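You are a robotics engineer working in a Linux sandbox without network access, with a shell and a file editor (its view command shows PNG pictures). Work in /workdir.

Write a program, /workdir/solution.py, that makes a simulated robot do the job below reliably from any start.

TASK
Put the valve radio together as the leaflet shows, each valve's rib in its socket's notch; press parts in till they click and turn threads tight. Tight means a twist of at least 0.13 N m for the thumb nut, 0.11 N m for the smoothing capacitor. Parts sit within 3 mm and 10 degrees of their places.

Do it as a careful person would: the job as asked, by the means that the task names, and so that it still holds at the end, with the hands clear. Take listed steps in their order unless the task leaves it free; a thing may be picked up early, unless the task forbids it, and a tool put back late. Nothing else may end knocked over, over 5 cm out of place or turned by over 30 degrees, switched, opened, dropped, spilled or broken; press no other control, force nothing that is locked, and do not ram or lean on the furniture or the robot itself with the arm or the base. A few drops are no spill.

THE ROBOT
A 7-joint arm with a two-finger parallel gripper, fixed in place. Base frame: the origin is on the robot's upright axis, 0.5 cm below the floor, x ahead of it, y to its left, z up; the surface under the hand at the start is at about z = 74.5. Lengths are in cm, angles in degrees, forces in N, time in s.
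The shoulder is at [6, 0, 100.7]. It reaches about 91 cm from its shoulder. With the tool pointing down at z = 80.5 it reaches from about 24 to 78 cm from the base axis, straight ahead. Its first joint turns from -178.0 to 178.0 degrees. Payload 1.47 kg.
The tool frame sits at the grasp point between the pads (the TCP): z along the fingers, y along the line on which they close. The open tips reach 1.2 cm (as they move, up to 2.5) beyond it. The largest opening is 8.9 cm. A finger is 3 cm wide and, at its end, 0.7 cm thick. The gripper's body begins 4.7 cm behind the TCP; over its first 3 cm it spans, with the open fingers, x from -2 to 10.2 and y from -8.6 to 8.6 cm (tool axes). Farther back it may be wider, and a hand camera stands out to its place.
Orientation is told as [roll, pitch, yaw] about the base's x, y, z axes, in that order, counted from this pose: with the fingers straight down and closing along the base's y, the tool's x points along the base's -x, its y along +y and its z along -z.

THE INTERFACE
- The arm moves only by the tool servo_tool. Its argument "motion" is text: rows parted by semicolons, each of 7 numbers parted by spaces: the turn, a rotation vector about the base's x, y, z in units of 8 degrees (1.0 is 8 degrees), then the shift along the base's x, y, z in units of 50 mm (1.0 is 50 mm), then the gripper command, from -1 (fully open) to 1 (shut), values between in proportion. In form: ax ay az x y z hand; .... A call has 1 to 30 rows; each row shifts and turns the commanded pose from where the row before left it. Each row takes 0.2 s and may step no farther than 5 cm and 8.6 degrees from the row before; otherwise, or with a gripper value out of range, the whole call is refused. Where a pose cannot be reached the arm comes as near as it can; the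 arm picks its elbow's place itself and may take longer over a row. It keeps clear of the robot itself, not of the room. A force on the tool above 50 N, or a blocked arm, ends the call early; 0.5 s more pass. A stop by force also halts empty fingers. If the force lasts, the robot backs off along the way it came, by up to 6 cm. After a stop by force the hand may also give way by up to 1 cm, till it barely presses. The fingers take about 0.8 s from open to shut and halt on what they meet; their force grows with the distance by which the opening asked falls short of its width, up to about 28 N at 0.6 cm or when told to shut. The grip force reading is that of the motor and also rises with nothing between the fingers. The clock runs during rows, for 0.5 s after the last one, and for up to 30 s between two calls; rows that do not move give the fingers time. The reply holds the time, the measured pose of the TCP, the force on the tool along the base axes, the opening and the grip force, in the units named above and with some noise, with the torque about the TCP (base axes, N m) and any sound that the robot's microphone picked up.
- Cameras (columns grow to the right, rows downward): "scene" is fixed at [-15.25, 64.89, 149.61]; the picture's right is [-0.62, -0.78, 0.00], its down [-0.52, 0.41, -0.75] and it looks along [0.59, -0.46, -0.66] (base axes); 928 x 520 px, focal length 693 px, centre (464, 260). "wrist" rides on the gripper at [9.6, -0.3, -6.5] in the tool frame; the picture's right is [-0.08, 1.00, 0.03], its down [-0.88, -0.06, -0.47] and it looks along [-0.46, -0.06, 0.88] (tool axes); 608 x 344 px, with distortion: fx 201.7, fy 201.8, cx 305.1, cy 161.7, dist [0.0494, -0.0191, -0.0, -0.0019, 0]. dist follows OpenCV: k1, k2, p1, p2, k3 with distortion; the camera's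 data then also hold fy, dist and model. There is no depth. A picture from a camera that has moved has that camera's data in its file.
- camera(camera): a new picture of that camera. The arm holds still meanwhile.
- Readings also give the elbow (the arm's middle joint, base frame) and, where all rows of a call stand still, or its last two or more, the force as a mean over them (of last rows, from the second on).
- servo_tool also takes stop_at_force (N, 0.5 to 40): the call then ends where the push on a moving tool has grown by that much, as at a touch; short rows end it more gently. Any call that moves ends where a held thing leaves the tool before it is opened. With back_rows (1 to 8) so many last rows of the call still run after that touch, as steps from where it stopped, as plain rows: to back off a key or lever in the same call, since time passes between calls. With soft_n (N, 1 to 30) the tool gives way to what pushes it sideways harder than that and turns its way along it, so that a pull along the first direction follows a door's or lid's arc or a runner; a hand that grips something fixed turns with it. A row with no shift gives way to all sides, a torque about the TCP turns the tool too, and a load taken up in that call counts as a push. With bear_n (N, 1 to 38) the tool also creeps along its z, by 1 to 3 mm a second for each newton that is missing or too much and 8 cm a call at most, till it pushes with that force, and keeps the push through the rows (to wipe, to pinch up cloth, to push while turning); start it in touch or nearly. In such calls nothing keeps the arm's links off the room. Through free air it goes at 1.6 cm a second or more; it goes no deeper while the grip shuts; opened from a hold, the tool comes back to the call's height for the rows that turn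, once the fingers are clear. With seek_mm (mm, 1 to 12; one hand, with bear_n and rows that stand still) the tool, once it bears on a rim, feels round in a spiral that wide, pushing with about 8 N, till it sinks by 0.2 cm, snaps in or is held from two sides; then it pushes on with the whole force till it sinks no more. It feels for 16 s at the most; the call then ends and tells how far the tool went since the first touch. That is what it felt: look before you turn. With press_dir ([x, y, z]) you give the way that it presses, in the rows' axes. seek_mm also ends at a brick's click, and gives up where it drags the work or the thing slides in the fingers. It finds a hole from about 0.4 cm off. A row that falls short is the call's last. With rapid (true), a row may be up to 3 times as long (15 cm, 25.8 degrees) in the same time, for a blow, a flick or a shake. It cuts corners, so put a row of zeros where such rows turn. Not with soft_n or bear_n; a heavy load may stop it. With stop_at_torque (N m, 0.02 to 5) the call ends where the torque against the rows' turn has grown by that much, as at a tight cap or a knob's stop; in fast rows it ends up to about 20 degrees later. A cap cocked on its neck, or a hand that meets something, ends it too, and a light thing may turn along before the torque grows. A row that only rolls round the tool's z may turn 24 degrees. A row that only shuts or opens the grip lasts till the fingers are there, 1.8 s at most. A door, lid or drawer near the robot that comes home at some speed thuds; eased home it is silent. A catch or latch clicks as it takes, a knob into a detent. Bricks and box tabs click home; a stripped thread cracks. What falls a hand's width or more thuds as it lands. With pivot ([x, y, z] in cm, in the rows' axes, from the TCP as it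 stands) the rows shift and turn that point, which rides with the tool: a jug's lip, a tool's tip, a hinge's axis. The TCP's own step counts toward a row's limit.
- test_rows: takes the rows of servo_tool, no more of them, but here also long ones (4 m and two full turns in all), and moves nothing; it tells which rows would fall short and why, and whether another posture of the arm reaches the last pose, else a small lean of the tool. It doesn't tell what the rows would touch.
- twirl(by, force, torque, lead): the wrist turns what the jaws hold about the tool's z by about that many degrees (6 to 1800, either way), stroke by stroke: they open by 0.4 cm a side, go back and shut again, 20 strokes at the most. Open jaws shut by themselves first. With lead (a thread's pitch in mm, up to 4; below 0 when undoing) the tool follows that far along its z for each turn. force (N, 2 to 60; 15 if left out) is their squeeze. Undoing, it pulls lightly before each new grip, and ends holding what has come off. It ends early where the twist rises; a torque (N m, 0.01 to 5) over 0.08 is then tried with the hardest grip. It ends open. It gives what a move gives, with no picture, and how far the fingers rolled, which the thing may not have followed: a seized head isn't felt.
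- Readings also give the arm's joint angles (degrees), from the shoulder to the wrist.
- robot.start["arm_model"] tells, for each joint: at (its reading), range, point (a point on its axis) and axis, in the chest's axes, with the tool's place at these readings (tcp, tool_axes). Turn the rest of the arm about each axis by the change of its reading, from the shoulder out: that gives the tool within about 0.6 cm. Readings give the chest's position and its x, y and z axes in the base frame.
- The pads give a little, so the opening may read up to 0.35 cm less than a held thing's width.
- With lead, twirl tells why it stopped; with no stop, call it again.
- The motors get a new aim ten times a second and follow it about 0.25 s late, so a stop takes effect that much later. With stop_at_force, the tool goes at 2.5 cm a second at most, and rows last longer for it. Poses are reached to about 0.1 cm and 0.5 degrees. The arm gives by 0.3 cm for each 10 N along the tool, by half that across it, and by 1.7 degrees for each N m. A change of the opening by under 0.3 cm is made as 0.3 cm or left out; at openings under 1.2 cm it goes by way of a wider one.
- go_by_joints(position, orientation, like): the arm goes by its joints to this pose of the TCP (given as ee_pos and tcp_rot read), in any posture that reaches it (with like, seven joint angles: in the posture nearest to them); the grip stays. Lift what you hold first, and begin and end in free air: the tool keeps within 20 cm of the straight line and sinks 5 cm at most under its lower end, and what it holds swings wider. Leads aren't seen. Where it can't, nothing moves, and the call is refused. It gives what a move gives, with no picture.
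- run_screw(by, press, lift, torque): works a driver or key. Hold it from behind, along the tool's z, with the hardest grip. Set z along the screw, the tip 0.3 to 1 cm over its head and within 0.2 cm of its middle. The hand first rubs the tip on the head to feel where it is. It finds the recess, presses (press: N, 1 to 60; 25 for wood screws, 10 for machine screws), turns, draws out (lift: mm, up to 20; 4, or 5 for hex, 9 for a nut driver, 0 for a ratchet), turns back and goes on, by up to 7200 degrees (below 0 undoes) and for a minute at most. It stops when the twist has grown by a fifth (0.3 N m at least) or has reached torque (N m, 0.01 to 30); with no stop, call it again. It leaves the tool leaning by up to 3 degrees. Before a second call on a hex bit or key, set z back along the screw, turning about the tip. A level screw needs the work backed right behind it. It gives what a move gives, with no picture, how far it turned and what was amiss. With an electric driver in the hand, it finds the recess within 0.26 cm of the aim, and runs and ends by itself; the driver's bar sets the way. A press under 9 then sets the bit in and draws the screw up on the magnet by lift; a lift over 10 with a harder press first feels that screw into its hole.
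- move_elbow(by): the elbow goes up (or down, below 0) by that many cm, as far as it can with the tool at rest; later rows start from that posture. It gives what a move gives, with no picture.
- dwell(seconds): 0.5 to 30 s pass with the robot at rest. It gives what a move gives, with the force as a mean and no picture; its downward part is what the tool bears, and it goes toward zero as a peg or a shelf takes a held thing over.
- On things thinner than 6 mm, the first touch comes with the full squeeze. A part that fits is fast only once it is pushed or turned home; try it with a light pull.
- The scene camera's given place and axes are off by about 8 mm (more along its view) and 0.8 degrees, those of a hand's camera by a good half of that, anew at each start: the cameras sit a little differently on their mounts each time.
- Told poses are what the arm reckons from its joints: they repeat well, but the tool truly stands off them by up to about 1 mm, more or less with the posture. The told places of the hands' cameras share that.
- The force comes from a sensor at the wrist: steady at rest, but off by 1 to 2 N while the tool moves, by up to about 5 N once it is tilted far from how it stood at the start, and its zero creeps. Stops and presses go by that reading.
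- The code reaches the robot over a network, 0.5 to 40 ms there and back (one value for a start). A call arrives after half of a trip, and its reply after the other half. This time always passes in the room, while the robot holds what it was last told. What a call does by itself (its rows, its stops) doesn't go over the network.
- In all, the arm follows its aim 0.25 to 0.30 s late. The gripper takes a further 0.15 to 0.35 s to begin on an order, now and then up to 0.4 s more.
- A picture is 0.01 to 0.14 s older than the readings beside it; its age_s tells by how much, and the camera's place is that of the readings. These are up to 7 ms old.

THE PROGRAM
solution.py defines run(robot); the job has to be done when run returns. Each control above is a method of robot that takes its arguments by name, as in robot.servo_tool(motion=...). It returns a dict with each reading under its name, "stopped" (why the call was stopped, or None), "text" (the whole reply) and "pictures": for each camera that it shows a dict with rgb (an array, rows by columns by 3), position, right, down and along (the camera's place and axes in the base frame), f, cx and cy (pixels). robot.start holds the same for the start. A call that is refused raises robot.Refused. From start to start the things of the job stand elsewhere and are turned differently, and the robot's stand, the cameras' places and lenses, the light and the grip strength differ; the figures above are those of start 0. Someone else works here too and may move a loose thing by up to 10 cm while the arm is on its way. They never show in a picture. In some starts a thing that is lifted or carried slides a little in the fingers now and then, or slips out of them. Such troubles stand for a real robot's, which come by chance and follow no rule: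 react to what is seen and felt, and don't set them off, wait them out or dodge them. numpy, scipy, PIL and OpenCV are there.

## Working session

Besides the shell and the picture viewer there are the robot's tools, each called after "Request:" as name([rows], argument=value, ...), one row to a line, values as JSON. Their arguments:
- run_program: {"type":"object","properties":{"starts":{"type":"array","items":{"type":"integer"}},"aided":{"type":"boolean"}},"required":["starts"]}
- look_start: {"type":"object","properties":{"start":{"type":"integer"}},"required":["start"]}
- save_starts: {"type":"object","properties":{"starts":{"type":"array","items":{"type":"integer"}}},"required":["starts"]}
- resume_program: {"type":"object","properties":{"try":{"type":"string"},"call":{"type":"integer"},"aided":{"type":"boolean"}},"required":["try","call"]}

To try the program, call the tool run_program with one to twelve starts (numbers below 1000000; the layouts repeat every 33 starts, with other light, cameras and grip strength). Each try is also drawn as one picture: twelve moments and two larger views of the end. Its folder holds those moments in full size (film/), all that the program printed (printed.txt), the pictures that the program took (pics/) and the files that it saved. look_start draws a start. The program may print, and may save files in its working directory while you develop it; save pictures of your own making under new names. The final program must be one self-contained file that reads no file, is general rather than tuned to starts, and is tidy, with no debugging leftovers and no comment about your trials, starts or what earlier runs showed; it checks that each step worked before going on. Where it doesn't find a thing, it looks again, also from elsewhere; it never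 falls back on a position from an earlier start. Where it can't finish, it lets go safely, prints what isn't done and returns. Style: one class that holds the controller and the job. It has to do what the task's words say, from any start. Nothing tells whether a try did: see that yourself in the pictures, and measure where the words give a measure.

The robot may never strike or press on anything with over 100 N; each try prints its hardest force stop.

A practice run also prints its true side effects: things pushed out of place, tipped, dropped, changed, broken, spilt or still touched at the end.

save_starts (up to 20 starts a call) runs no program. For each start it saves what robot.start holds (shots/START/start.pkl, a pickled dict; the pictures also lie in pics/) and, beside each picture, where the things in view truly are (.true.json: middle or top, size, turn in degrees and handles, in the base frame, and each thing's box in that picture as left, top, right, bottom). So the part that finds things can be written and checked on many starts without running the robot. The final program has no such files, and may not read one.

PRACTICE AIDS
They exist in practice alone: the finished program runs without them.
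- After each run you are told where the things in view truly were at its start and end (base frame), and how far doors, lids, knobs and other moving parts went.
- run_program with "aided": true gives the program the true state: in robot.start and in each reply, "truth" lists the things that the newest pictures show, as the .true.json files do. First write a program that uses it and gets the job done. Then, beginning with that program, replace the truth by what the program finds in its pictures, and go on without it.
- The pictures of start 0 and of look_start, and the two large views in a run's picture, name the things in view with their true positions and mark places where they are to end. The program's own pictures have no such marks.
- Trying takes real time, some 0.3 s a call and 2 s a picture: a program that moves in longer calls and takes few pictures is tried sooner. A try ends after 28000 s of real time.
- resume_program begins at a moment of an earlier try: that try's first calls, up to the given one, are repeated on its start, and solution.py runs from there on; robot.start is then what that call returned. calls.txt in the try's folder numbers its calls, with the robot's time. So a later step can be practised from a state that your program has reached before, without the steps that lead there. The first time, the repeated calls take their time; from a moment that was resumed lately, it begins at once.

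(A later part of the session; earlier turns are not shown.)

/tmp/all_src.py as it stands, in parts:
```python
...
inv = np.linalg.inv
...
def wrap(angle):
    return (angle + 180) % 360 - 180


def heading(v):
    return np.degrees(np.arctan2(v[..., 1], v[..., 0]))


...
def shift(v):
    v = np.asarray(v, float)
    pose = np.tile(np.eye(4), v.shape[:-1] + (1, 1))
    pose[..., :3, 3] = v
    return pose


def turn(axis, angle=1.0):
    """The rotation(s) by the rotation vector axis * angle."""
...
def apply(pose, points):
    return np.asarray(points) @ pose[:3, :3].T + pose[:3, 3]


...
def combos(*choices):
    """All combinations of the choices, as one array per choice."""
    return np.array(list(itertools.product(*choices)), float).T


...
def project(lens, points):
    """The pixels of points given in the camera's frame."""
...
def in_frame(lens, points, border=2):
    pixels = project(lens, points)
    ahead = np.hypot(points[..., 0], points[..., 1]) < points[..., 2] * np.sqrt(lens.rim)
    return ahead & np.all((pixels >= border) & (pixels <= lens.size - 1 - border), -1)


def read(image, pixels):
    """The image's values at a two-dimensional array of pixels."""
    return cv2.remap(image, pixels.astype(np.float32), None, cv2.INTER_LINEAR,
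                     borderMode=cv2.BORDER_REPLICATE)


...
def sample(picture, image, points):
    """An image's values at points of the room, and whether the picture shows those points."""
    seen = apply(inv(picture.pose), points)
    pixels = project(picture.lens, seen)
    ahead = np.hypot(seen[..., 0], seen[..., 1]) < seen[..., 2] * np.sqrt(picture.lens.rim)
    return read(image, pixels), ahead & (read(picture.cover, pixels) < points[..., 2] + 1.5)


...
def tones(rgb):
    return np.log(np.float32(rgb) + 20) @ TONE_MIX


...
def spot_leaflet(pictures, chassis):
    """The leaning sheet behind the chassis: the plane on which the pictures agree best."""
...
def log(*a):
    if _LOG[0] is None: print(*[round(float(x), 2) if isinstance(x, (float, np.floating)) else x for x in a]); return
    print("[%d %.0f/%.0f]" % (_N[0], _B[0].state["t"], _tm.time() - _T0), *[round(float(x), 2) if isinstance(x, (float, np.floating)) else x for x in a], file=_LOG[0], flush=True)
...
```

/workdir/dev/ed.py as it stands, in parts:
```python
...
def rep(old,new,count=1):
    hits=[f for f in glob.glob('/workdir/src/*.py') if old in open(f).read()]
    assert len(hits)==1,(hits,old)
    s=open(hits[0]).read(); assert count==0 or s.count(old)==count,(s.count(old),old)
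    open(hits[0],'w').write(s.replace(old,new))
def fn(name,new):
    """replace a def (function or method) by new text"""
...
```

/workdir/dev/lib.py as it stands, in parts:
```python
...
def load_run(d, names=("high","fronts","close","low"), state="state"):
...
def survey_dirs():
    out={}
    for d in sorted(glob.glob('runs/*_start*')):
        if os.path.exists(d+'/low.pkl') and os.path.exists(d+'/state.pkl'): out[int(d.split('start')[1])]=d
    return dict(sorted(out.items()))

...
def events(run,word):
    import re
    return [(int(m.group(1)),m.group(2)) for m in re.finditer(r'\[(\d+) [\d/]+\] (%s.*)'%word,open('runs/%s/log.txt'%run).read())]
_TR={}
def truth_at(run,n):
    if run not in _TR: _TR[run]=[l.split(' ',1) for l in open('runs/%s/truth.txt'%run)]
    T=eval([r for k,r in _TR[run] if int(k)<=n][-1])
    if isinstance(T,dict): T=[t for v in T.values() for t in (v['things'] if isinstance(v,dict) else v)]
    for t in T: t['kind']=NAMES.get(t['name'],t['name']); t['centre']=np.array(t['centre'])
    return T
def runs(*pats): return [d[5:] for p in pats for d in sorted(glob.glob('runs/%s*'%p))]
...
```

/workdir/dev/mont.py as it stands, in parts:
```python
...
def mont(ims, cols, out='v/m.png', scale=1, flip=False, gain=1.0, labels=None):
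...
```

```bash
cd /workdir && cat dev/rp.py; python3 dev/rp.py 026_153 944-957 400; python3 dev/rp.py 026_122 958-968 400; grep -A22 "^956 twirl" runs/026_start153/replies.txt | cut -c1-250
```

```text
import re,sys
def show(run,ns,w=900):
    s='\n'+open('/workdir/runs/%s/replies.txt'%run).read()
    for n in ns:
        i=s.find('\n%d '%n)
        if i<0: continue
        m=re.search(r'\n\d+ \w+ \{',s[i+3:]); blk=s[i:i+3+m.start()] if m else s[i:]
        blk=re.sub(r'\n ?(chest|elbow|truth|t:|grasp|joints allow|torque|mean force).*','',blk)
        head,rest=blk[1:].split('\n',1)
        rows=re.search(r"'motion': '(.*?)'",head)
        if rows:
            import numpy as np
            R=np.array([[float(x) for x in r.split()] for r in rows.group(1).split(';')]); head='%d %d rows turn %s shift %s jaw %.2f %s'%(n,len(R),np.round(R[:,:3].sum(0)*8,0),np.round(R[:,3:6].sum(0)*5,1),R[-1,6],head[rows.end():])
        else: head=re.sub(r'(\.\d)\d+',r'\1',head)
        print(head[:220]); print('   ',re.sub(r' +',' ',rest.replace('\n',' | ').replace(',',''))[:w])
if __name__=='__main__':
    run=sys.argv[1].replace('_','_start'); w=int(sys.argv[3]) if len(sys.argv)>3 else 400
    for part in sys.argv[2].split(','):
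        a=list(map(int,part.split('-'))); show(run,range(a[0],a[-1]+1),w)
944 6 rows turn [ 0.  0. 90.] shift [0. 0. 0.] jaw 1.00 , 'bear_n': 3} 
    ee_pos: [34.66 -10.64 85.93] | tcp_rot: [0.1 0.3 -147.4] | force: [0.0 1.9 1.6] | opening: 2.0 | joint angles: [19.6 -29.7 -42.0 157.6 -26.1 48.2 -33.0]
945 11 rows turn [   0.    0. -165.] shift [0. 0. 0.] jaw 1.00 , 'bear_n': 5, 'stop_at_torque': 0.12} 
    ee_pos: [34.46 -10.82 85.89] | tcp_rot: [-0.1 0.5 47.6] | force: [-6.0 -3.0 6.1] | opening: 2.0 | joint angles: [-13.0 -23.0 -7.9 158.6 -5.2 44.5 115.9]
946 1 rows turn [0. 0. 0.] shift [0. 0. 0.] jaw 0.37 } 
    ee_pos: [34.46 -10.82 85.89] | tcp_rot: [-0.2 0.5 47.5] | force: [-0.5 0.0 -0.1] | opening: 2.81 | joint angles: [-13.1 -23.1 -7.9 158.7 -5.1 44.4 115.8]
947 9 rows turn [  0.   0. 180.] shift [0. 0. 0.] jaw 0.37 } 
    ee_pos: [34.56 -10.74 85.66] | tcp_rot: [0.1 0.3 -132.5] | force: [-0.5 0.2 -0.3] | opening: 2.81 | joint angles: [17.9 -28.7 -40.7 158.0 -25.0 47.2 -49.1]
948 twirl {'by': 165, 'force': 20, 'lead': 1.2, 'torque': 0.1} 
    ee_pos: [34.55 -10.74 85.61] | tcp_rot: [-0.1 -0.2 62.3] | force: [-0.4 0.2 -0.2] | opening: 3.08 | joint angles: [-20.1 -22.5 -0.7 159.0 -0.1 43.4 97.1] | fingers rolled: 165.0 | strokes: 2
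949 9 rows turn [  0.   0. 180.] shift [0. 0. 0.] jaw 0.37 } 
    ee_pos: [34.56 -10.68 85.59] | tcp_rot: [0.1 -0.2 -117.5] | force: [-0.3 0.1 -0.5] | opening: 2.76 | joint angles: [9.4 -25.8 -31.5 158.4 -19.0 45.4 -68.5]
950 twirl {'by': 165, 'force': 20, 'lead': 1.2, 'torque': 0.1} 
    ee_pos: [34.54 -10.75 85.53] | tcp_rot: [0.1 0.0 77.4] | force: [-0.3 0.2 -0.4] | opening: 2.96 | joint angles: [-23.2 -22.2 2.7 158.8 1.4 43.4 80.9] | fingers rolled: 165.0 | strokes: 2
951 9 rows turn [  0.   0. 180.] shift [0. 0. 0.] jaw 0.37 } 
    ee_pos: [34.52 -10.74 85.54] | tcp_rot: [0.1 0.2 -102.5] | force: [-0.3 -0.3 0.1] | opening: 2.96 | joint angles: [7.1 -25.3 -29.5 158.6 -17.0 45.0 -85.4]
952 twirl {'by': 165, 'force': 20, 'lead': 1.2, 'torque': 0.1} 
    ee_pos: [34.55 -10.71 85.5] | tcp_rot: [-0.3 -0.2 92.4] | force: [-0.3 0.0 -0.1] | opening: 2.96 | joint angles: [-21.7 -22.4 1.0 159.1 1.0 43.1 66.1] | fingers rolled: 165.0 | strokes: 2
953 9 rows turn [  0.   0. 166.] shift [0. 0. 0.] jaw 0.37 } 
    ee_pos: [34.53 -10.75 85.48] | tcp_rot: [0.0 -0.3 -101.4] | force: [-0.2 0.3 -0.3] | opening: 2.96 | joint angles: [5.9 -24.8 -27.9 158.6 -16.6 44.7 -86.4]
954 twirl {'by': 165, 'force': 20, 'lead': 1.2, 'torque': 0.1} 
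    ee_pos: [34.57 -10.7 85.45] | tcp_rot: [0.2 0.0 93.5] | force: [-0.6 0.2 -0.8] | opening: 3.12 | joint angles: [-22.3 -22.0 1.9 158.8 0.9 43.3 65.4] | fingers rolled: 165.0 | strokes: 2
955 9 rows turn [  0.   0. 165.] shift [0. 0. 0.] jaw 0.37 } 
    ee_pos: [34.58 -10.65 85.44] | tcp_rot: [0.4 0.0 -100.9] | force: [-0.5 0.0 -0.3] | opening: 2.81 | joint angles: [5.6 -24.9 -27.6 158.9 -16.2 44.2 -87.3]
956 twirl {'by': 165, 'force': 20, 'lead': 1.2, 'torque': 0.1} 
    ee_pos: [34.56 -10.72 85.43] | tcp_rot: [0.0 0.0 -147.0] | force: [-0.4 0.2 -0.3] | opening: 3.0 | joint angles: [-2.5 -23.2 -19.1 158.8 -10.7 43.7 -45.5] | fingers rolled: 31.0 | strokes: 2 | stopped: the twist at the wrist rose to the torque asked for
957 1 rows turn [0. 0. 0.] shift [0. 0. 0.] jaw 0.37 } 
    ee_pos: [34.56 -10.72 85.43] | tcp_rot: [0.0 0.0 -147.0] | force: [-0.7 0.2 -0.4] | opening: 2.68 | joint angles: [-2.5 -23.2 -19.1 158.8 -10.7 43.7 -45.5]
958 twirl {'by': 165, 'force': 20, 'lead': 1.2, 'torque': 0.1} 
    ee_pos: [39.58 21.48 83.59] | tcp_rot: [0.0 0.1 147.3] | force: [-0.6 0.7 -0.3] | opening: 2.65 | joint angles: [16.2 -1.0 16.5 142.1 0.3 38.8 65.1] | fingers rolled: 165.0 | strokes: 2
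959 move_elbow {'by': 10} 
    ee_pos: [39.58 21.48 83.59] | tcp_rot: [0.0 0.1 147.3] | force: [-0.6 0.9 -0.3] | opening: 2.65 | joint angles: [16.2 -1.0 16.5 142.1 0.3 38.8 65.1] | out of reach approached as far as the arm can: row 1
960 9 rows turn [  0.   0. 165.] shift [0. 0. 0.] jaw 0.40 } 
    ee_pos: [39.66 21.47 83.59] | tcp_rot: [-0.1 -0.3 -47.4] | force: [-0.3 1.0 -0.1] | opening: 2.65 | joint angles: [17.6 -0.9 15.0 142.0 -0.2 38.9 -99.8]
961 twirl {'by': 165, 'force': 20, 'lead': 1.2, 'torque': 0.1} 
    ee_pos: [39.61 21.48 83.57] | tcp_rot: [0.0 0.0 147.5] | force: [-0.5 0.8 -0.4] | opening: 2.83 | joint angles: [16.0 -1.0 16.6 142.2 0.4 38.7 64.7] | fingers rolled: 165.0 | strokes: 2
962 move_elbow {'by': 10} 
    ee_pos: [39.61 21.48 83.57] | tcp_rot: [0.0 0.0 147.5] | force: [-0.5 0.9 -0.2] | opening: 2.83 | joint angles: [16.0 -1.0 16.6 142.2 0.4 38.7 64.7] | out of reach approached as far as the arm can: row 1
963 9 rows turn [  0.   0. 165.] shift [0. 0. 0.] jaw 0.40 } 
    ee_pos: [39.58 21.51 83.57] | tcp_rot: [0.1 0.0 -47.7] | force: [-0.4 0.8 0.0] | opening: 2.83 | joint angles: [17.7 -1.0 14.9 142.3 0.5 38.6 -100.0]
964 twirl {'by': 165, 'force': 20, 'lead': 1.2, 'torque': 0.1} 
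    ee_pos: [39.63 21.44 83.56] | tcp_rot: [-0.1 0.0 136.9] | force: [-0.4 0.8 -0.2] | opening: 2.83 | joint angles: [15.7 -1.1 16.8 142.3 0.6 38.6 75.2] | fingers rolled: 165.0 | strokes: 4
965 move_elbow {'by': 10} 
    ee_pos: [39.63 21.44 83.56] | tcp_rot: [-0.1 0.0 136.9] | force: [-0.3 0.8 -0.2] | opening: 2.83 | joint angles: [15.7 -1.1 16.8 142.3 0.6 38.6 75.2] | out of reach approached as far as the arm can: row 1
966 9 rows turn [  0.   0. 175.] shift [0. 0. 0.] jaw 0.40 } 
    ee_pos: [39.63 21.46 83.56] | tcp_rot: [0.0 0.0 -47.8] | force: [-0.2 0.7 -0.3] | opening: 2.56 | joint angles: [17.6 -1.0 15.0 142.2 0.4 38.7 -99.9]
967 twirl {'by': 165, 'force': 20, 'lead': 1.2, 'torque': 0.1} 
    ee_pos: [39.6 21.5 83.55] | tcp_rot: [0.1 0.0 -80.4] | force: [-0.4 0.7 -0.3] | opening: 2.75 | joint angles: [17.2 -0.9 15.4 142.1 0.4 38.7 -67.3] | fingers rolled: 69.0 | strokes: 2 | stopped: the twist at the wrist rose to the torque asked for
968 1 rows turn [0. 0. 0.] shift [0. 0. 0.] jaw 0.40 } 
    ee_pos: [39.6 21.5 83.55] | tcp_rot: [0.1 0.0 -80.4] | force: [-0.4 0.7 -0.4] | opening: 2.75 | joint angles: [17.2 -0.9 15.4 142.1 0.4 38.7 -67.3]
956 twirl {'by': 165, 'force': 20, 'lead': 1.2, 'torque': 0.18} 
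 t: 1750.3
ee_pos: [34.56, -10.72, 85.43]
tcp_rot: [0.0, 0.0, -147.0]
force: [-0.4, 0.2, -0.3]
mean force: [-0.57, 0.8, -0.51]
torque: [-0.03, -0.04, 0.0]
opening: 3.0
grasp_force: 0.2
joint angles: [-2.5, -23.2, -19.1, 158.8, -10.7, 43.7, -45.5]
elbow: [-1.02, -1.41, 129.61]
chest position: [0.01, 0.01, 100.71]
chest axes: [[1.0, 0.0, 0.0], [0.0, 1.0, 0.0], [0.0, 0.0, 1.0]]
fingers rolled: 31.0
strokes: 2
stopped: the twist at the wrist rose to the torque asked for
957 servo_tool {'motion': '0.00000 0.00000 0.00000 0.00000 0.00000 0.00000 0.37022'} 
 t: 1751.6
ee_pos: [34.56, -10.72, 85.43]
tcp_rot: [0.0, 0.0, -147.0]
force: [-0.7, 0.2, -0.4]
mean force: [-0.48, 0.31, -0.38]
torque: [-0.04, -0.08, 0.0]
```

```bash
cd /workdir && cat > /tmp/a.py <<'E'
exec(open('/workdir/dev/lib.py').read())
for run in ('026_start153','026_start122','026_start123'):
    truth_at(run,1); last=None
    for k,r in _TR[run]:
        if int(k)>events(run,'DONE plug')[0][0]+20:
            T=truth_at(run,int(k))
            o=[(t['centre'].tolist(),t['yaw'],t['tilt'],t['foot_top_z']) for t in T if t['kind'] in('dial',)]
            if o and o!=last: print(run,k,o); last=o
E
python3 /tmp/a.py 2>&1 | sed 's/np.float64//g' | cut -c1-200 | head -40; grep -v "^\[.*  > " runs/026_start153/log.txt | sed -n '/DONE plug/,/DONE nut/p' | cut -c1-160; ls runs/026_start153 | grep -v "^[pfst][0-9]"
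```

```text
026_start153 839 [([36.2, 1.0, 82.7], -98.0, 0, [82.4, 82.9])]
026_start153 846 [([36.2, 1.0, 82.6], -98.0, 0, [82.4, 82.9])]
026_start153 847 [([36.2, 1.0, 82.7], -98.0, 0, [82.4, 82.9])]
026_start153 900 [([36.2, 1.0, 82.6], -98.0, 0, [82.4, 82.9])]
026_start153 901 [([36.1, 1.0, 82.7], -98.0, 0, [82.4, 82.9])]
026_start153 903 [([36.2, 1.0, 82.7], -98.0, 0, [82.4, 82.9])]
026_start153 904 [([36.2, 1.1, 82.7], -98.0, 0, [82.4, 82.9])]
026_start153 912 [([36.3, 1.1, 82.7], -98.0, 0, [82.4, 82.9])]
026_start153 913 [([36.1, 1.0, 82.7], -98.0, 0, [82.4, 82.9])]
026_start153 915 [([36.2, 1.0, 82.7], -97.0, 0, [82.4, 82.9])]
026_start153 916 [([36.2, 1.0, 82.7], -98.0, 0, [82.4, 82.9])]
026_start122 827 [([34.1, 30.8, 80.8], -59.0, 0, [80.5, 81.0])]
026_start122 893 [([34.0, 30.8, 80.8], -60.0, 0, [80.5, 81.0])]
026_start122 895 [([34.1, 30.8, 80.8], -59.0, 0, [80.5, 81.0])]
026_start122 896 [([34.1, 30.8, 80.8], -60.0, 0, [80.5, 81.0])]
026_start122 898 [([34.1, 30.8, 80.8], -59.0, 0, [80.5, 81.0])]
026_start122 899 [([34.0, 30.9, 80.8], -60.0, 0, [80.5, 81.0])]
026_start122 901 [([34.1, 30.9, 80.8], -59.0, 0, [80.5, 81.0])]
026_start122 902 [([34.0, 30.8, 80.8], -60.0, 0, [80.5, 81.0])]
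026_start122 904 [([34.1, 30.8, 80.8], -59.0, 0, [80.5, 81.0])]
026_start122 905 [([34.0, 30.7, 80.8], -60.0, 0, [80.5, 81.0])]
026_start122 907 [([34.1, 30.8, 80.8], -59.0, 0, [80.5, 81.0])]
026_start122 908 [([34.0, 30.8, 80.8], -59.0, 0, [80.5, 81.0])]
026_start122 910 [([34.1, 30.8, 80.8], -59.0, 0, [80.5, 81.0])]
026_start122 911 [([34.0, 30.8, 80.8], -60.0, 0, [80.5, 81.0])]
026_start122 967 [([34.1, 30.8, 80.8], -60.0, 0, [80.5, 81.0])]
026_start123 990 [([26.7, 30.3, 81.9], -37.0, 0, [81.6, 82.1])]
026_start123 1053 [([26.7, 30.3, 81.9], -38.0, 0, [81.6, 82.1])]
026_start123 1055 [([26.7, 30.4, 81.9], -37.0, 0, [81.6, 82.1])]
026_start123 1056 [([26.7, 30.3, 81.9], -38.0, 0, [81.6, 82.1])]
026_start123 1058 [([26.7, 30.4, 81.9], -37.0, 0, [81.6, 82.1])]
026_start123 1059 [([26.6, 30.3, 81.9], -38.0, 0, [81.6, 82.1])]
[818 1388/1259] DONE plug True 0.04
[825 1395/1264] look dial [(0.55, 0.73, 0)] [ 44.1  -42.22  76.38] 
[825 1395/1264] pointer -0.75 0.78 [0.55, 0.75, 0.75]
[825 1395/1264] plan dial 1.4 lean 0.0 0.0 to [36.18  1.01 82.4 ] 0.0
[829 1402/1268] last look 0.8 [ 0.05 -0.06]
[836 1414/1276] in hand dial 0.79 0.79 [-0.14  0.01  0.09] [-0.01 -0.5  -0.01]
[836 1414/1276] chassis 0.35 0.77 [0.04 0.04] -0.1
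[838 1421/1281] LEFT dial -0.04 of 1.9
[846 1431/1287] top at -0.09
[847 1432/1288] DONE dial False -0.09
[854 1440/1294] look rest [(0.5, 0.26, 0)] [ 45.4  -42.76  75.58] 
[860 1449/1300] look nut [(0.33, 0.62, 0)] [ 39.8  -50.02  75.45] 
[860 1449/1300] plan nut 1.68 lean 0.0 0.0 to [37.9  12.74 82.91] 0.0
[864 1453/1302] last look 0.87 [0.02 0.03]
[871 1465/1312] in hand nut 0.66 0.88 [-0.18 -0.    0.31] [-0.    5.05  0.  ]
[871 1465/1312] chassis 0.34 0.63 [ 0.01 -0.01] 0.46
[873 1470/1316] LEFT nut 0.46 of 0.9
[922 1650/1558] top at -0.09
[923 1651/1559] DONE nut True -0.09
calls.txt
close.pkl
film
film.png
fronts.pkl
high.pkl
log.txt
low.pkl
pics
printed.txt
replies.txt
solution.py
state.pkl
truth.txt
```

```bash
cd /workdir && cat > solution.py <<'E'
import numpy as np
def show(tag, r):
    T=r.get("truth"); 
    if isinstance(T,dict): T=[t for v in T.values() for t in (v['things'] if isinstance(v,dict) else v)]
    n=[(t['centre'],t['yaw']) for t in (T or []) if t['name']=='thumb nut' and t['centre'][1]<0][:1]
    print(tag, r['ee_pos'], r['tcp_rot'][2], r['force'], r['torque'], r['opening'], r.get('fingers rolled'), r.get('strokes'), (r['stopped'] or '')[:30], n)
def run(robot):
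    show('start', robot.start)
    r=robot.servo_tool(motion="0 0 0 0 0 0 1"); show('shut', r)
    for i in range(8):
        r=robot.servo_tool(motion="0 0 -0.5 0 0 0 1;0 0 -0.5 0 0 0 1"); show('turn', r)
    r=robot.servo_tool(motion="0 0 0 0 0 0 0.37")
    for i in range(5):
        back=np.clip(r['joint angles'][6]+100,0,180)
        r=robot.servo_tool(motion=";".join(["0 0 %.4f 0 0 0 0.37"%(back/72)]*9))
        r=robot.twirl(by=165, force=20, lead=1.2, torque=0.18); show('twirl', r)
E
```

```text
(no output)
```

Request:
resume_program(try="026_start153", call=956, aided=true)

```text
start 153: the program ran to its end; ended at 1831 s after 20 calls; force stops 0; side effects: none; picture: runs/027_start153/film.png
truly, at the start (base frame, cm): radio chassis middle [41.9, -3.9, 79.6], turned -98.0 degrees; round shield middle [46.4, 39.1, 78.2], turned -42.0 degrees; round shield middle [74.4, 28.3, 78.2], turned -55.0 degrees; dial plate middle [44.1, -42.3, 76.4], turned 5.0 degrees; grey radio valve middle [58.4, -11.3, 76.2], turned -39.0 degrees; grey radio valve middle [27.3, 7.9, 76.1], turned 43.0 degrees; red radio valve middle [60.6, 15.9, 76.3], turned -9.0 degrees; gold radio valve middle [59.6, 27.4, 76.5], turned 108.0 degrees; clear radio valve middle [50.0, 18.0, 76.6], turned -49.0 degrees; square coil can middle [40.2, 31.4, 76.4], turned 174.0 degrees; cream knob middle [27.3, -27.4, 75.8], turned 29.0 degrees; thumb nut middle [55.1, 39.4, 75.5], turned 165.0 degrees; square coil can middle [34.8, 36.8, 76.4], turned 8.0 degrees; cream knob middle [39.2, 42.4, 75.8], turned -110.0 degrees; thumb nut middle [39.8, -50.0, 75.5], turned 39.0 degrees; smoothing capacitor middle [53.5, -27.9, 76.3], turned 135.0 degrees
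truly, at the end (base frame, cm): radio chassis middle [41.9, -3.9, 79.6], turned -98.0 degrees; round shield middle [49.9, 3.4, 82.3], turned -93.0 degrees; dial plate middle [36.2, 1.0, 82.7], turned -98.0 degrees; red radio valve middle [49.0, -3.0, 82.4], turned -98.0 degrees; gold radio valve middle [48.1, -9.5, 82.8], turned -95.0 degrees; clear radio valve middle [40.0, -17.4, 83.3], turned -95.0 degrees; cream knob middle [27.3, -27.4, 75.8], turned 29.0 degrees; thumb nut middle [34.6, -10.7, 83.7], turned -61.0 degrees; smoothing capacitor middle [42.2, -5.4, 82.5], turned -163.0 degrees; voltage link middle [41.4, -11.0, 80.7], turned 82.0 degrees; cartridge fuse middle [33.3, -16.6, 80.3], turned 82.0 degrees; parts block middle [38.8, -29.2, 76.1], turned -97.0 degrees; dial rest middle [44.3, -42.4, 75.5], turned -20.0 degrees; radio leaflet middle [77.7, -4.0, 88.6], turned -105.0 degrees
start [34.57, -10.72, 85.42] -147.0 [-0.4, 0.2, -0.3] [-0.03, -0.04, 0.0] 3.0 31.0 2 the twist at the wrist rose to [([34.6, -10.7, 83.8], -60.0)]
shut [34.57, -10.72, 85.43] -147.0 [-0.4, 0.3, -0.1] [-0.06, -0.04, 0.0] 1.93 None None  [([34.6, -10.7, 83.8], -59.0)]
turn [34.57, -10.72, 85.43] -155.1 [-0.3, 0.1, -0.1] [-0.02, -0.03, 0.03] 1.93 None None  [([34.6, -10.7, 83.8], -67.0)]
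turn [34.57, -10.72, 85.43] -162.9 [-0.2, -0.3, -0.1] [-0.02, 0.0, 0.09] 1.93 None None  [([34.6, -10.7, 83.8], -75.0)]
turn [34.57, -10.73, 85.43] -170.7 [-0.3, 1.0, 0.1] [-0.1, -0.03, 0.09] 1.93 None None  [([34.6, -10.7, 83.8], -83.0)]
turn [34.58, -10.73, 85.43] -178.8 [0.2, 0.3, -0.2] [0.01, 0.02, 0.11] 1.93 None None  [([34.6, -10.7, 83.8], -91.0)]
turn [34.58, -10.73, 85.43] 173.3 [-1.9, 0.8, 1.8] [-0.12, -0.06, 0.08] 1.88 None None  [([34.6, -10.7, 83.8], -99.0)]
turn [34.58, -10.74, 85.43] 165.3 [-0.7, 0.3, 0.0] [0.0, -0.06, 0.06] 1.88 None None  [([34.6, -10.7, 83.8], -106.0)]
turn [34.58, -10.74, 85.43] 157.2 [0.3, 0.3, -0.3] [0.01, 0.04, 0.11] 1.88 None None  [([34.6, -10.7, 83.8], -114.0)]
turn [34.58, -10.74, 85.43] 149.2 [-0.1, 0.6, 0.1] [0.0, 0.01, 0.1] 1.88 None None  [([34.6, -10.7, 83.8], -122.0)]
twirl [34.54, -10.74, 85.42] -152.0 [-0.3, -0.1, -0.2] [0.01, -0.02, 0.01] 3.12 93.0 2 the twist at the wrist rose to [([34.6, -10.7, 83.8], 137.0)]
twirl [34.54, -10.74, 85.42] -154.6 [-0.4, 0.3, -0.2] [-0.05, -0.03, 0.0] 2.92 41.0 2 the twist at the wrist rose to [([34.6, -10.7, 83.8], 73.0)]
twirl [34.55, -10.72, 85.43] 101.8 [-0.4, 0.1, -0.4] [-0.02, -0.03, 0.01] 3.08 165.0 2  [([34.6, -10.7, 83.7], -91.0)]
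twirl [34.56, -10.76, 85.43] 93.8 [-0.6, 0.1, 0.0] [-0.02, -0.05, 0.01] 3.08 165.0 2  [([34.6, -10.7, 83.7], 103.0)]
twirl [34.56, -10.76, 85.43] 92.6 [-0.5, -0.1, -0.4] [0.01, -0.05, 0.01] 3.12 165.0 2  [([34.6, -10.7, 83.7], -61.0)]
```

```bash
cd /workdir && grep -n '"leaflet":' src_old4/b_models.py; cat > /tmp/a.py <<'E'
exec(open('/workdir/dev/lib.py').read())
for run in runs('026'):
    b=load_run('runs/'+run,())[0]
    truth_at(run,1); L=None
    for k,r in _TR[run][:60]:
        for t in truth_at(run,int(k)):
            if 'leaflet' in t['name']: L=t
    c=apply(inv(b.leaflet.pose),L['centre'])
    print(run[9:],{k:v for k,v in L.items() if k not in('name','kind','centre')},'in model',c,'dyaw %.1f'%wrap(L['yaw']-heading(b.leaflet.pose[:3,0])),'foot',apply(inv(b.chassis.pose),b.leaflet.pose[:3,3])[:2],'%.0f'%wrap(L['yaw']-heading(b.chassis.pose[:3,0])),'table %.1f sc %.2f'%(b.table,b.scale))
E
python3 /tmp/a.py | cut -c1-250
```

```text
148:    "leaflet": solid(brick("white", 46, 32, -0.5, 0.3, (0, 16)), 2),Traceback (most recent call last):
  File "/tmp/a.py", line 8, in <module>
    c=apply(inv(b.leaflet.pose),L['centre'])
                                ~^^^^^^^^^^
TypeError: 'NoneType' object is not subscriptable
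```

View /workdir/runs/026_start148/film.png

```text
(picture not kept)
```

```bash
cd /workdir && grep -l leaflet shots/*/pics/*.true.json | wc -l; grep -l "leaflet" runs/*/truth.txt | wc -l; grep -h -o "{'name': 'radio leaflet'[^}]*}" runs/*/truth.txt | sort | uniq | head -5; cat > /tmp/a.py <<'E'
exec(open('/workdir/dev/lib.py').read())
ims=[]
for run in runs('026'):
    b,P=load_run('runs/'+run,('fronts',))
    u,v=np.meshgrid(np.arange(-32,32,0.2),np.arange(44,-4,-0.2)); pts=apply(b.leaflet.pose,np.stack([u,v,0*u],-1))
    tot=0;w=1e-6
    for p in P['fronts']:
        seen=apply(inv(p.pose),pts); ok=in_frame(p.lens,seen); tot=tot+read(p.image,project(p.lens,seen))*ok[...,None]; w=w+ok[...,None]
    im=np.uint8(np.clip(tot/w,0,255)).copy()
    for x in (-25,-20,20,25): cv2.line(im,(int((x+32)*5),0),(int((x+32)*5),240),(255,0,0),1)
    for y in (0,30,35): cv2.line(im,(0,int((44-y)*5)),(320,int((44-y)*5)),(255,0,0),1)
    cv2.putText(im,run[9:]+' %.2f'%b.scale,(100,15),0,.5,(255,255,0)); ims.append(im)
import inspect; print(inspect.signature(mont))
mont(ims,4)
E
rm -f v/m.png; python3 /tmp/a.py; cat dev/mont.py
```

```text
0
0
(ims, cols, out='v/m.png', scale=1, flip=False, gain=1.0, labels=None)
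import sys, pickle, numpy as np, cv2
def load(f):
    if f.endswith('.pkl'):
        r = pickle.load(open(f,'rb')); return list(r['pictures'].values())[-1]['rgb']
    return cv2.imread(f)[..., ::-1]
def mont(ims, cols, out='v/m.png', scale=1, flip=False, gain=1.0, labels=None):
    o=[]
    for i,im in enumerate(ims):
        if im.ndim==2: im=np.repeat(im[...,None],3,2)
        if flip: im=im[::-1,::-1]
        im=np.clip(im.astype(np.float32)*gain,0,255).astype(np.uint8)
        if scale!=1: im=cv2.resize(im,None,fx=scale,fy=scale,interpolation=cv2.INTER_CUBIC if scale>1 else cv2.INTER_AREA)
        im=np.ascontiguousarray(im)
        if labels: cv2.putText(im,str(labels[i]),(2,12),0,0.42,(0,255,255),1)
        o.append(im)
    h=max(i.shape[0] for i in o); w=max(i.shape[1] for i in o)
    rows=-(-len(o)//cols); M=np.zeros((rows*h,cols*w,3),np.uint8)
    for i,im in enumerate(o): M[i//cols*h:i//cols*h+im.shape[0], i%cols*w:i%cols*w+im.shape[1]]=im
    cv2.imwrite(out,M[...,::-1])
if __name__=='__main__':
    cols,scale,flip,gain=int(sys.argv[1]),float(sys.argv[2]),int(sys.argv[3]),float(sys.argv[4])
    mont([load(f) for f in sys.argv[5:]],cols,scale=scale,flip=flip,gain=gain,labels=[f.split('/')[-1] for f in sys.argv[5:]])
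```

View /workdir/v/m.png

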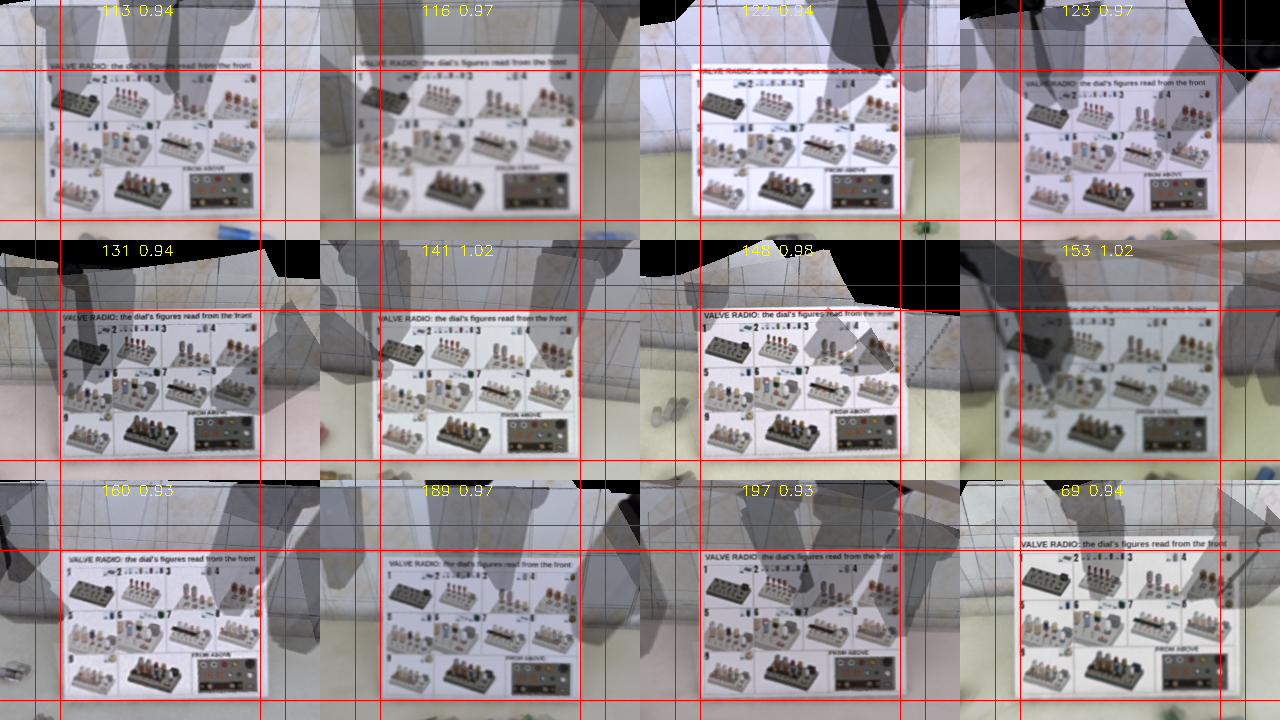

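```bash
cd /workdir && cat dev/ed.py && cat > /tmp/e4.py <<'E'
exec(open('/workdir/dev/ed.py').read())
fn('spot_leaflet','''def spot_leaflet(pictures, chassis):
    """The leaning sheet behind the chassis, and half its width: where the pictures agree best."""
    u, v = np.meshgrid(np.arange(-60.0, 61), np.arange(1.0, 31))
    sheet = np.stack([u, v, 0 * u], -1)
    greys = [cv2.GaussianBlur(tones(picture.image)[..., 0], None, 1.5) for picture in pictures]

    def judge(angle, gap):
        pose = chassis @ shift(gap * Y) @ turn(Z, angle) @ turn(X, 60)
        prints = []
        for picture, grey in zip(pictures, greys):
            values, shown = sample(picture, grey, apply(pose, sheet))
            prints.append(np.tanh(8 * (values - cv2.GaussianBlur(values, None, 2))) * shown)
        accord = sum(a * b for a, b in itertools.combinations(prints, 2)).mean(0)
        score = ndimage.uniform_filter1d(accord, 43).max()
        return Record(score=score, angle=angle, gap=gap, pose=pose, accord=accord)

    def best(angles, gaps):
        return max(map(judge, *combos(angles, gaps)), key=lambda plane: plane.score)

    plane = best(range(-44, 45, 4), np.arange(12, 48, 1.2))
    plane = best(plane.angle + np.arange(-4, 5), plane.gap + np.arange(-1.2, 1.3, 0.3))
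    total = np.cumsum(np.minimum(plane.accord / plane.score, 0.6) - 0.22)
    left, width = combos(range(70), range(39, 49)).astype(int)
    at = (total[left + width] - total[left]).argmax()
    return plane.pose @ shift((u[0, left[at]] + (width[at] + 1) / 2) * X), width[at] / 2
''')
E
python3 /tmp/e4.py; cat > /tmp/a.py <<'E'
exec(open('/workdir/dev/lib.py').read())
ims=[]
D=survey_dirs()
for s in list(D)[::-1][int(sys.argv[1]):int(sys.argv[2])]:
    b,P=load_run(D[s],('fronts',))
    pose,half=spot_leaflet(P['fronts'],b.chassis.pose)
    u,v=np.meshgrid(np.r_[-half+np.arange(-6,6,0.2),half+np.arange(-6,6,0.2)],np.arange(38,-2,-0.4)); pts=apply(pose,np.stack([u,v,0*u],-1))
    tot=0;w=1e-6
    for p in P['fronts']:
        val,ok=sample(p,p.image,pts); tot=tot+val*ok[...,None]; w=w+ok[...,None]
    im=np.uint8(np.clip(tot/w,0,255)).copy()
    for x in (30,90): im[::3,x]=(255,0,0)
    im[:,60]=0; im[:,:2]=(0,0,255)
    cv2.putText(im,'%d %d'%(s,2*half),(35,10),0,.35,(255,255,0)); ims.append(im)
mont(ims,11)
E
rm -f v/m.png; time python3 /tmp/a.py 0 77
```

```text
import glob
def rep(old,new,count=1):
    hits=[f for f in glob.glob('/workdir/src/*.py') if old in open(f).read()]
    assert len(hits)==1,(hits,old)
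    s=open(hits[0]).read(); assert count==0 or s.count(old)==count,(s.count(old),old)
    open(hits[0],'w').write(s.replace(old,new))
def fn(name,new):
    """replace a def (function or method) by new text"""
    import re
    hits=[]
    for f in glob.glob('/workdir/src/[a-y]*.py'):
        s=open(f).read(); m=re.search(r'^( *)def %s\('%name,s,re.M)
        if m: hits.append((f,s,m))
    assert len(hits)==1,(name,len(hits))
    f,s,m=hits[0]; ind=len(m.group(1))
    e=re.search(r'\n+(?= {0,%d}\S)|\s*\Z'%ind,s[m.end():])
    end=m.end()+e.start()
    if new.strip(): s=s[:m.start()]+new.strip('\n')+s[end:]
    else: s=s[:m.start()]+s[m.end()+e.end():]
    open(f,'w').write(s)
real	1m21.772s
user	1m36.444s
sys	0m0.989s
```

View /workdir/v/m.png

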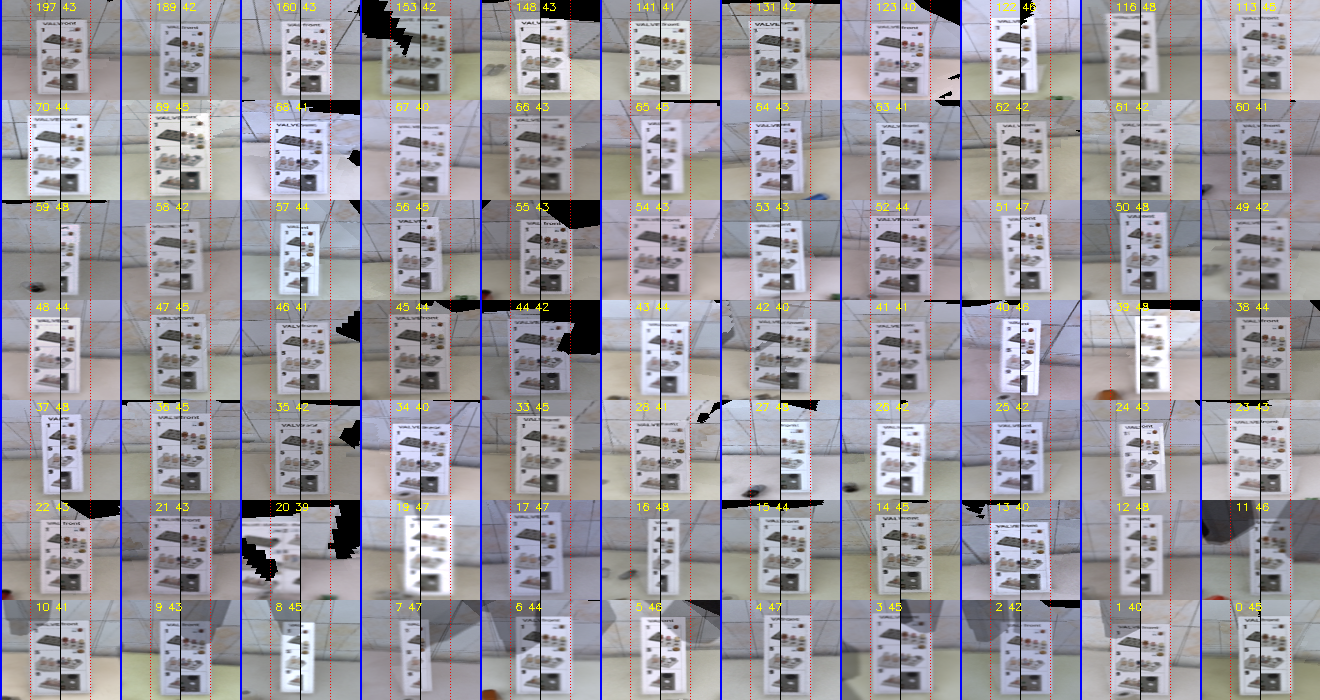

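```bash
cd /workdir && cat > /tmp/e4.py <<'E'
exec(open('/workdir/dev/ed.py').read())
rep("values - cv2.GaussianBlur(values, None, 2))) * shown","values - ndimage.gaussian_filter1d(values, 1.5))) * shown")
rep("np.tanh(8 * (values","np.tanh(12 * (values")
rep("plane.score, 0.6) - 0.22)","plane.score, 0.8) - 0.3)")
E
python3 /tmp/e4.py; rm -f v/m.png; time python3 /tmp/a.py 0 77
```

```text
real	1m24.082s
user	1m38.923s
sys	0m1.006s
```

View /workdir/v/m.png

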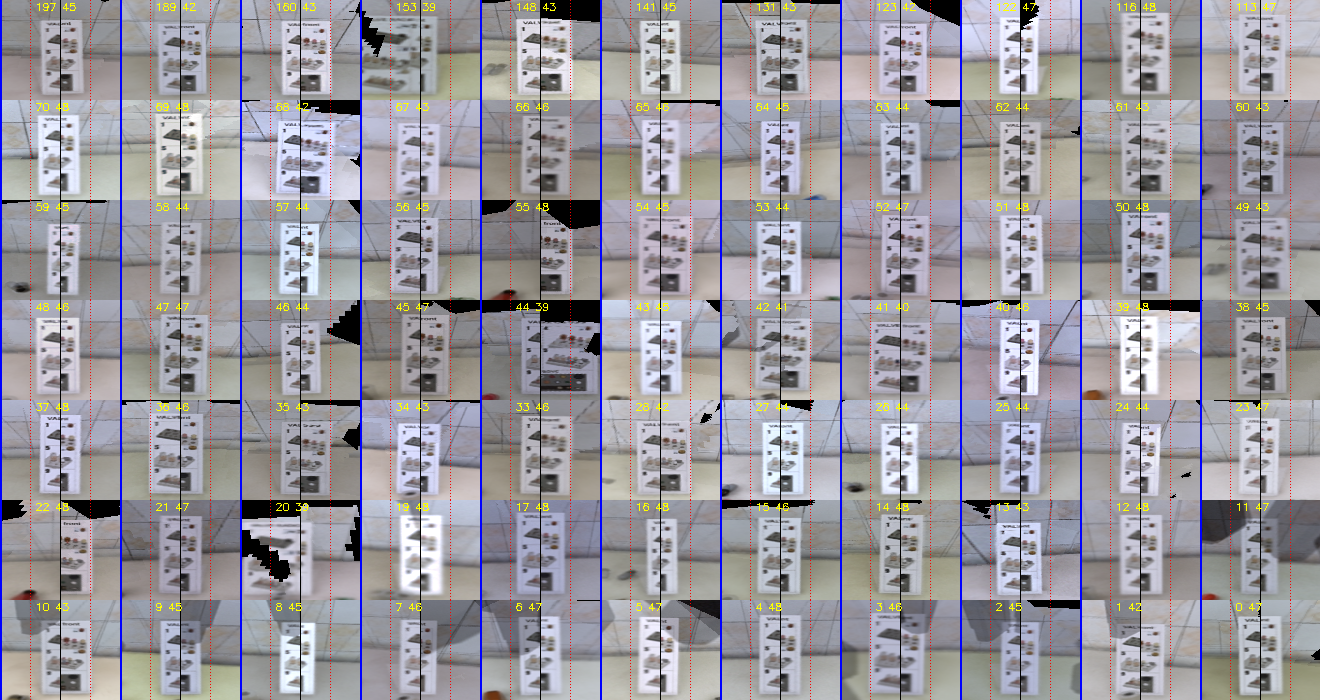

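```bash
cd /workdir && cat > /tmp/e4.py <<'E'
exec(open('/workdir/dev/ed.py').read())
fn('spot_leaflet','''def spot_leaflet(pictures, chassis):
    """The leaning sheet behind the chassis: the plane on which the pictures agree best."""
    u, v = np.meshgrid(np.arange(-60.0, 61), np.arange(1.0, 31))
    sheet = np.stack([u, v, 0 * u], -1)
    greys = [cv2.GaussianBlur(tones(picture.image)[..., 0], None, 1.5) for picture in pictures]

    def judge(angle, gap):
        pose = chassis @ shift(gap * Y) @ turn(Z, angle) @ turn(X, 60)
        prints = []
        for picture, grey in zip(pictures, greys):
            values, shown = sample(picture, grey, apply(pose, sheet))
            prints.append(np.tanh(8 * (values - cv2.GaussianBlur(values, None, 2))) * shown)
        accord = sum(a * b for a, b in itertools.combinations(prints, 2)).mean(0)
        accord = ndimage.gaussian_filter1d(ndimage.uniform_filter1d(accord, 43), 2)
        return accord.max(), angle, gap, pose @ shift(u[0, accord.argmax()] * X)

    def best(angles, gaps):
        return max(map(judge, *combos(angles, gaps)), key=lambda entry: entry[0])

    _, angle, gap, _ = best(range(-44, 45, 4), np.arange(12, 48, 1.2))
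    return best(angle + np.arange(-4, 5), gap + np.arange(-1.2, 1.3, 0.3))[3]


def leaflet_side(pictures, pose, side):
    """How far the leaflet reaches to one side: to where its white ends."""
    u, v = np.meshgrid(np.arange(16, 27, 0.2), np.arange(1, 28, 0.5))
    sheet = apply(pose, np.stack([side * u, v, 0 * u], -1))
    steps = 0.0
    for picture in pictures:
        white, shown = sample(picture, np.log(picture.image.min(2) + 20), sheet)
        steps += np.tanh(60 * ndimage.gaussian_filter1d(white, 2, order=1)) * shown
    return u[0, steps.sum(0).argmin()]
''')
E
python3 /tmp/e4.py; sed -i "s/pose,half=spot_leaflet(P\['fronts'\],b.chassis.pose)/pose=spot_leaflet(P['fronts'],b.chassis.pose); l,r=(leaflet_side(P['fronts'],pose,k) for k in(-1,1)); half=(l+r)\/2; pose=pose@shift((r-l)\/2*X)/" /tmp/a.py; rm -f v/m.png; time python3 /tmp/a.py 0 77
```

```text
real	1m25.655s
user	1m40.390s
sys	0m1.103s
```

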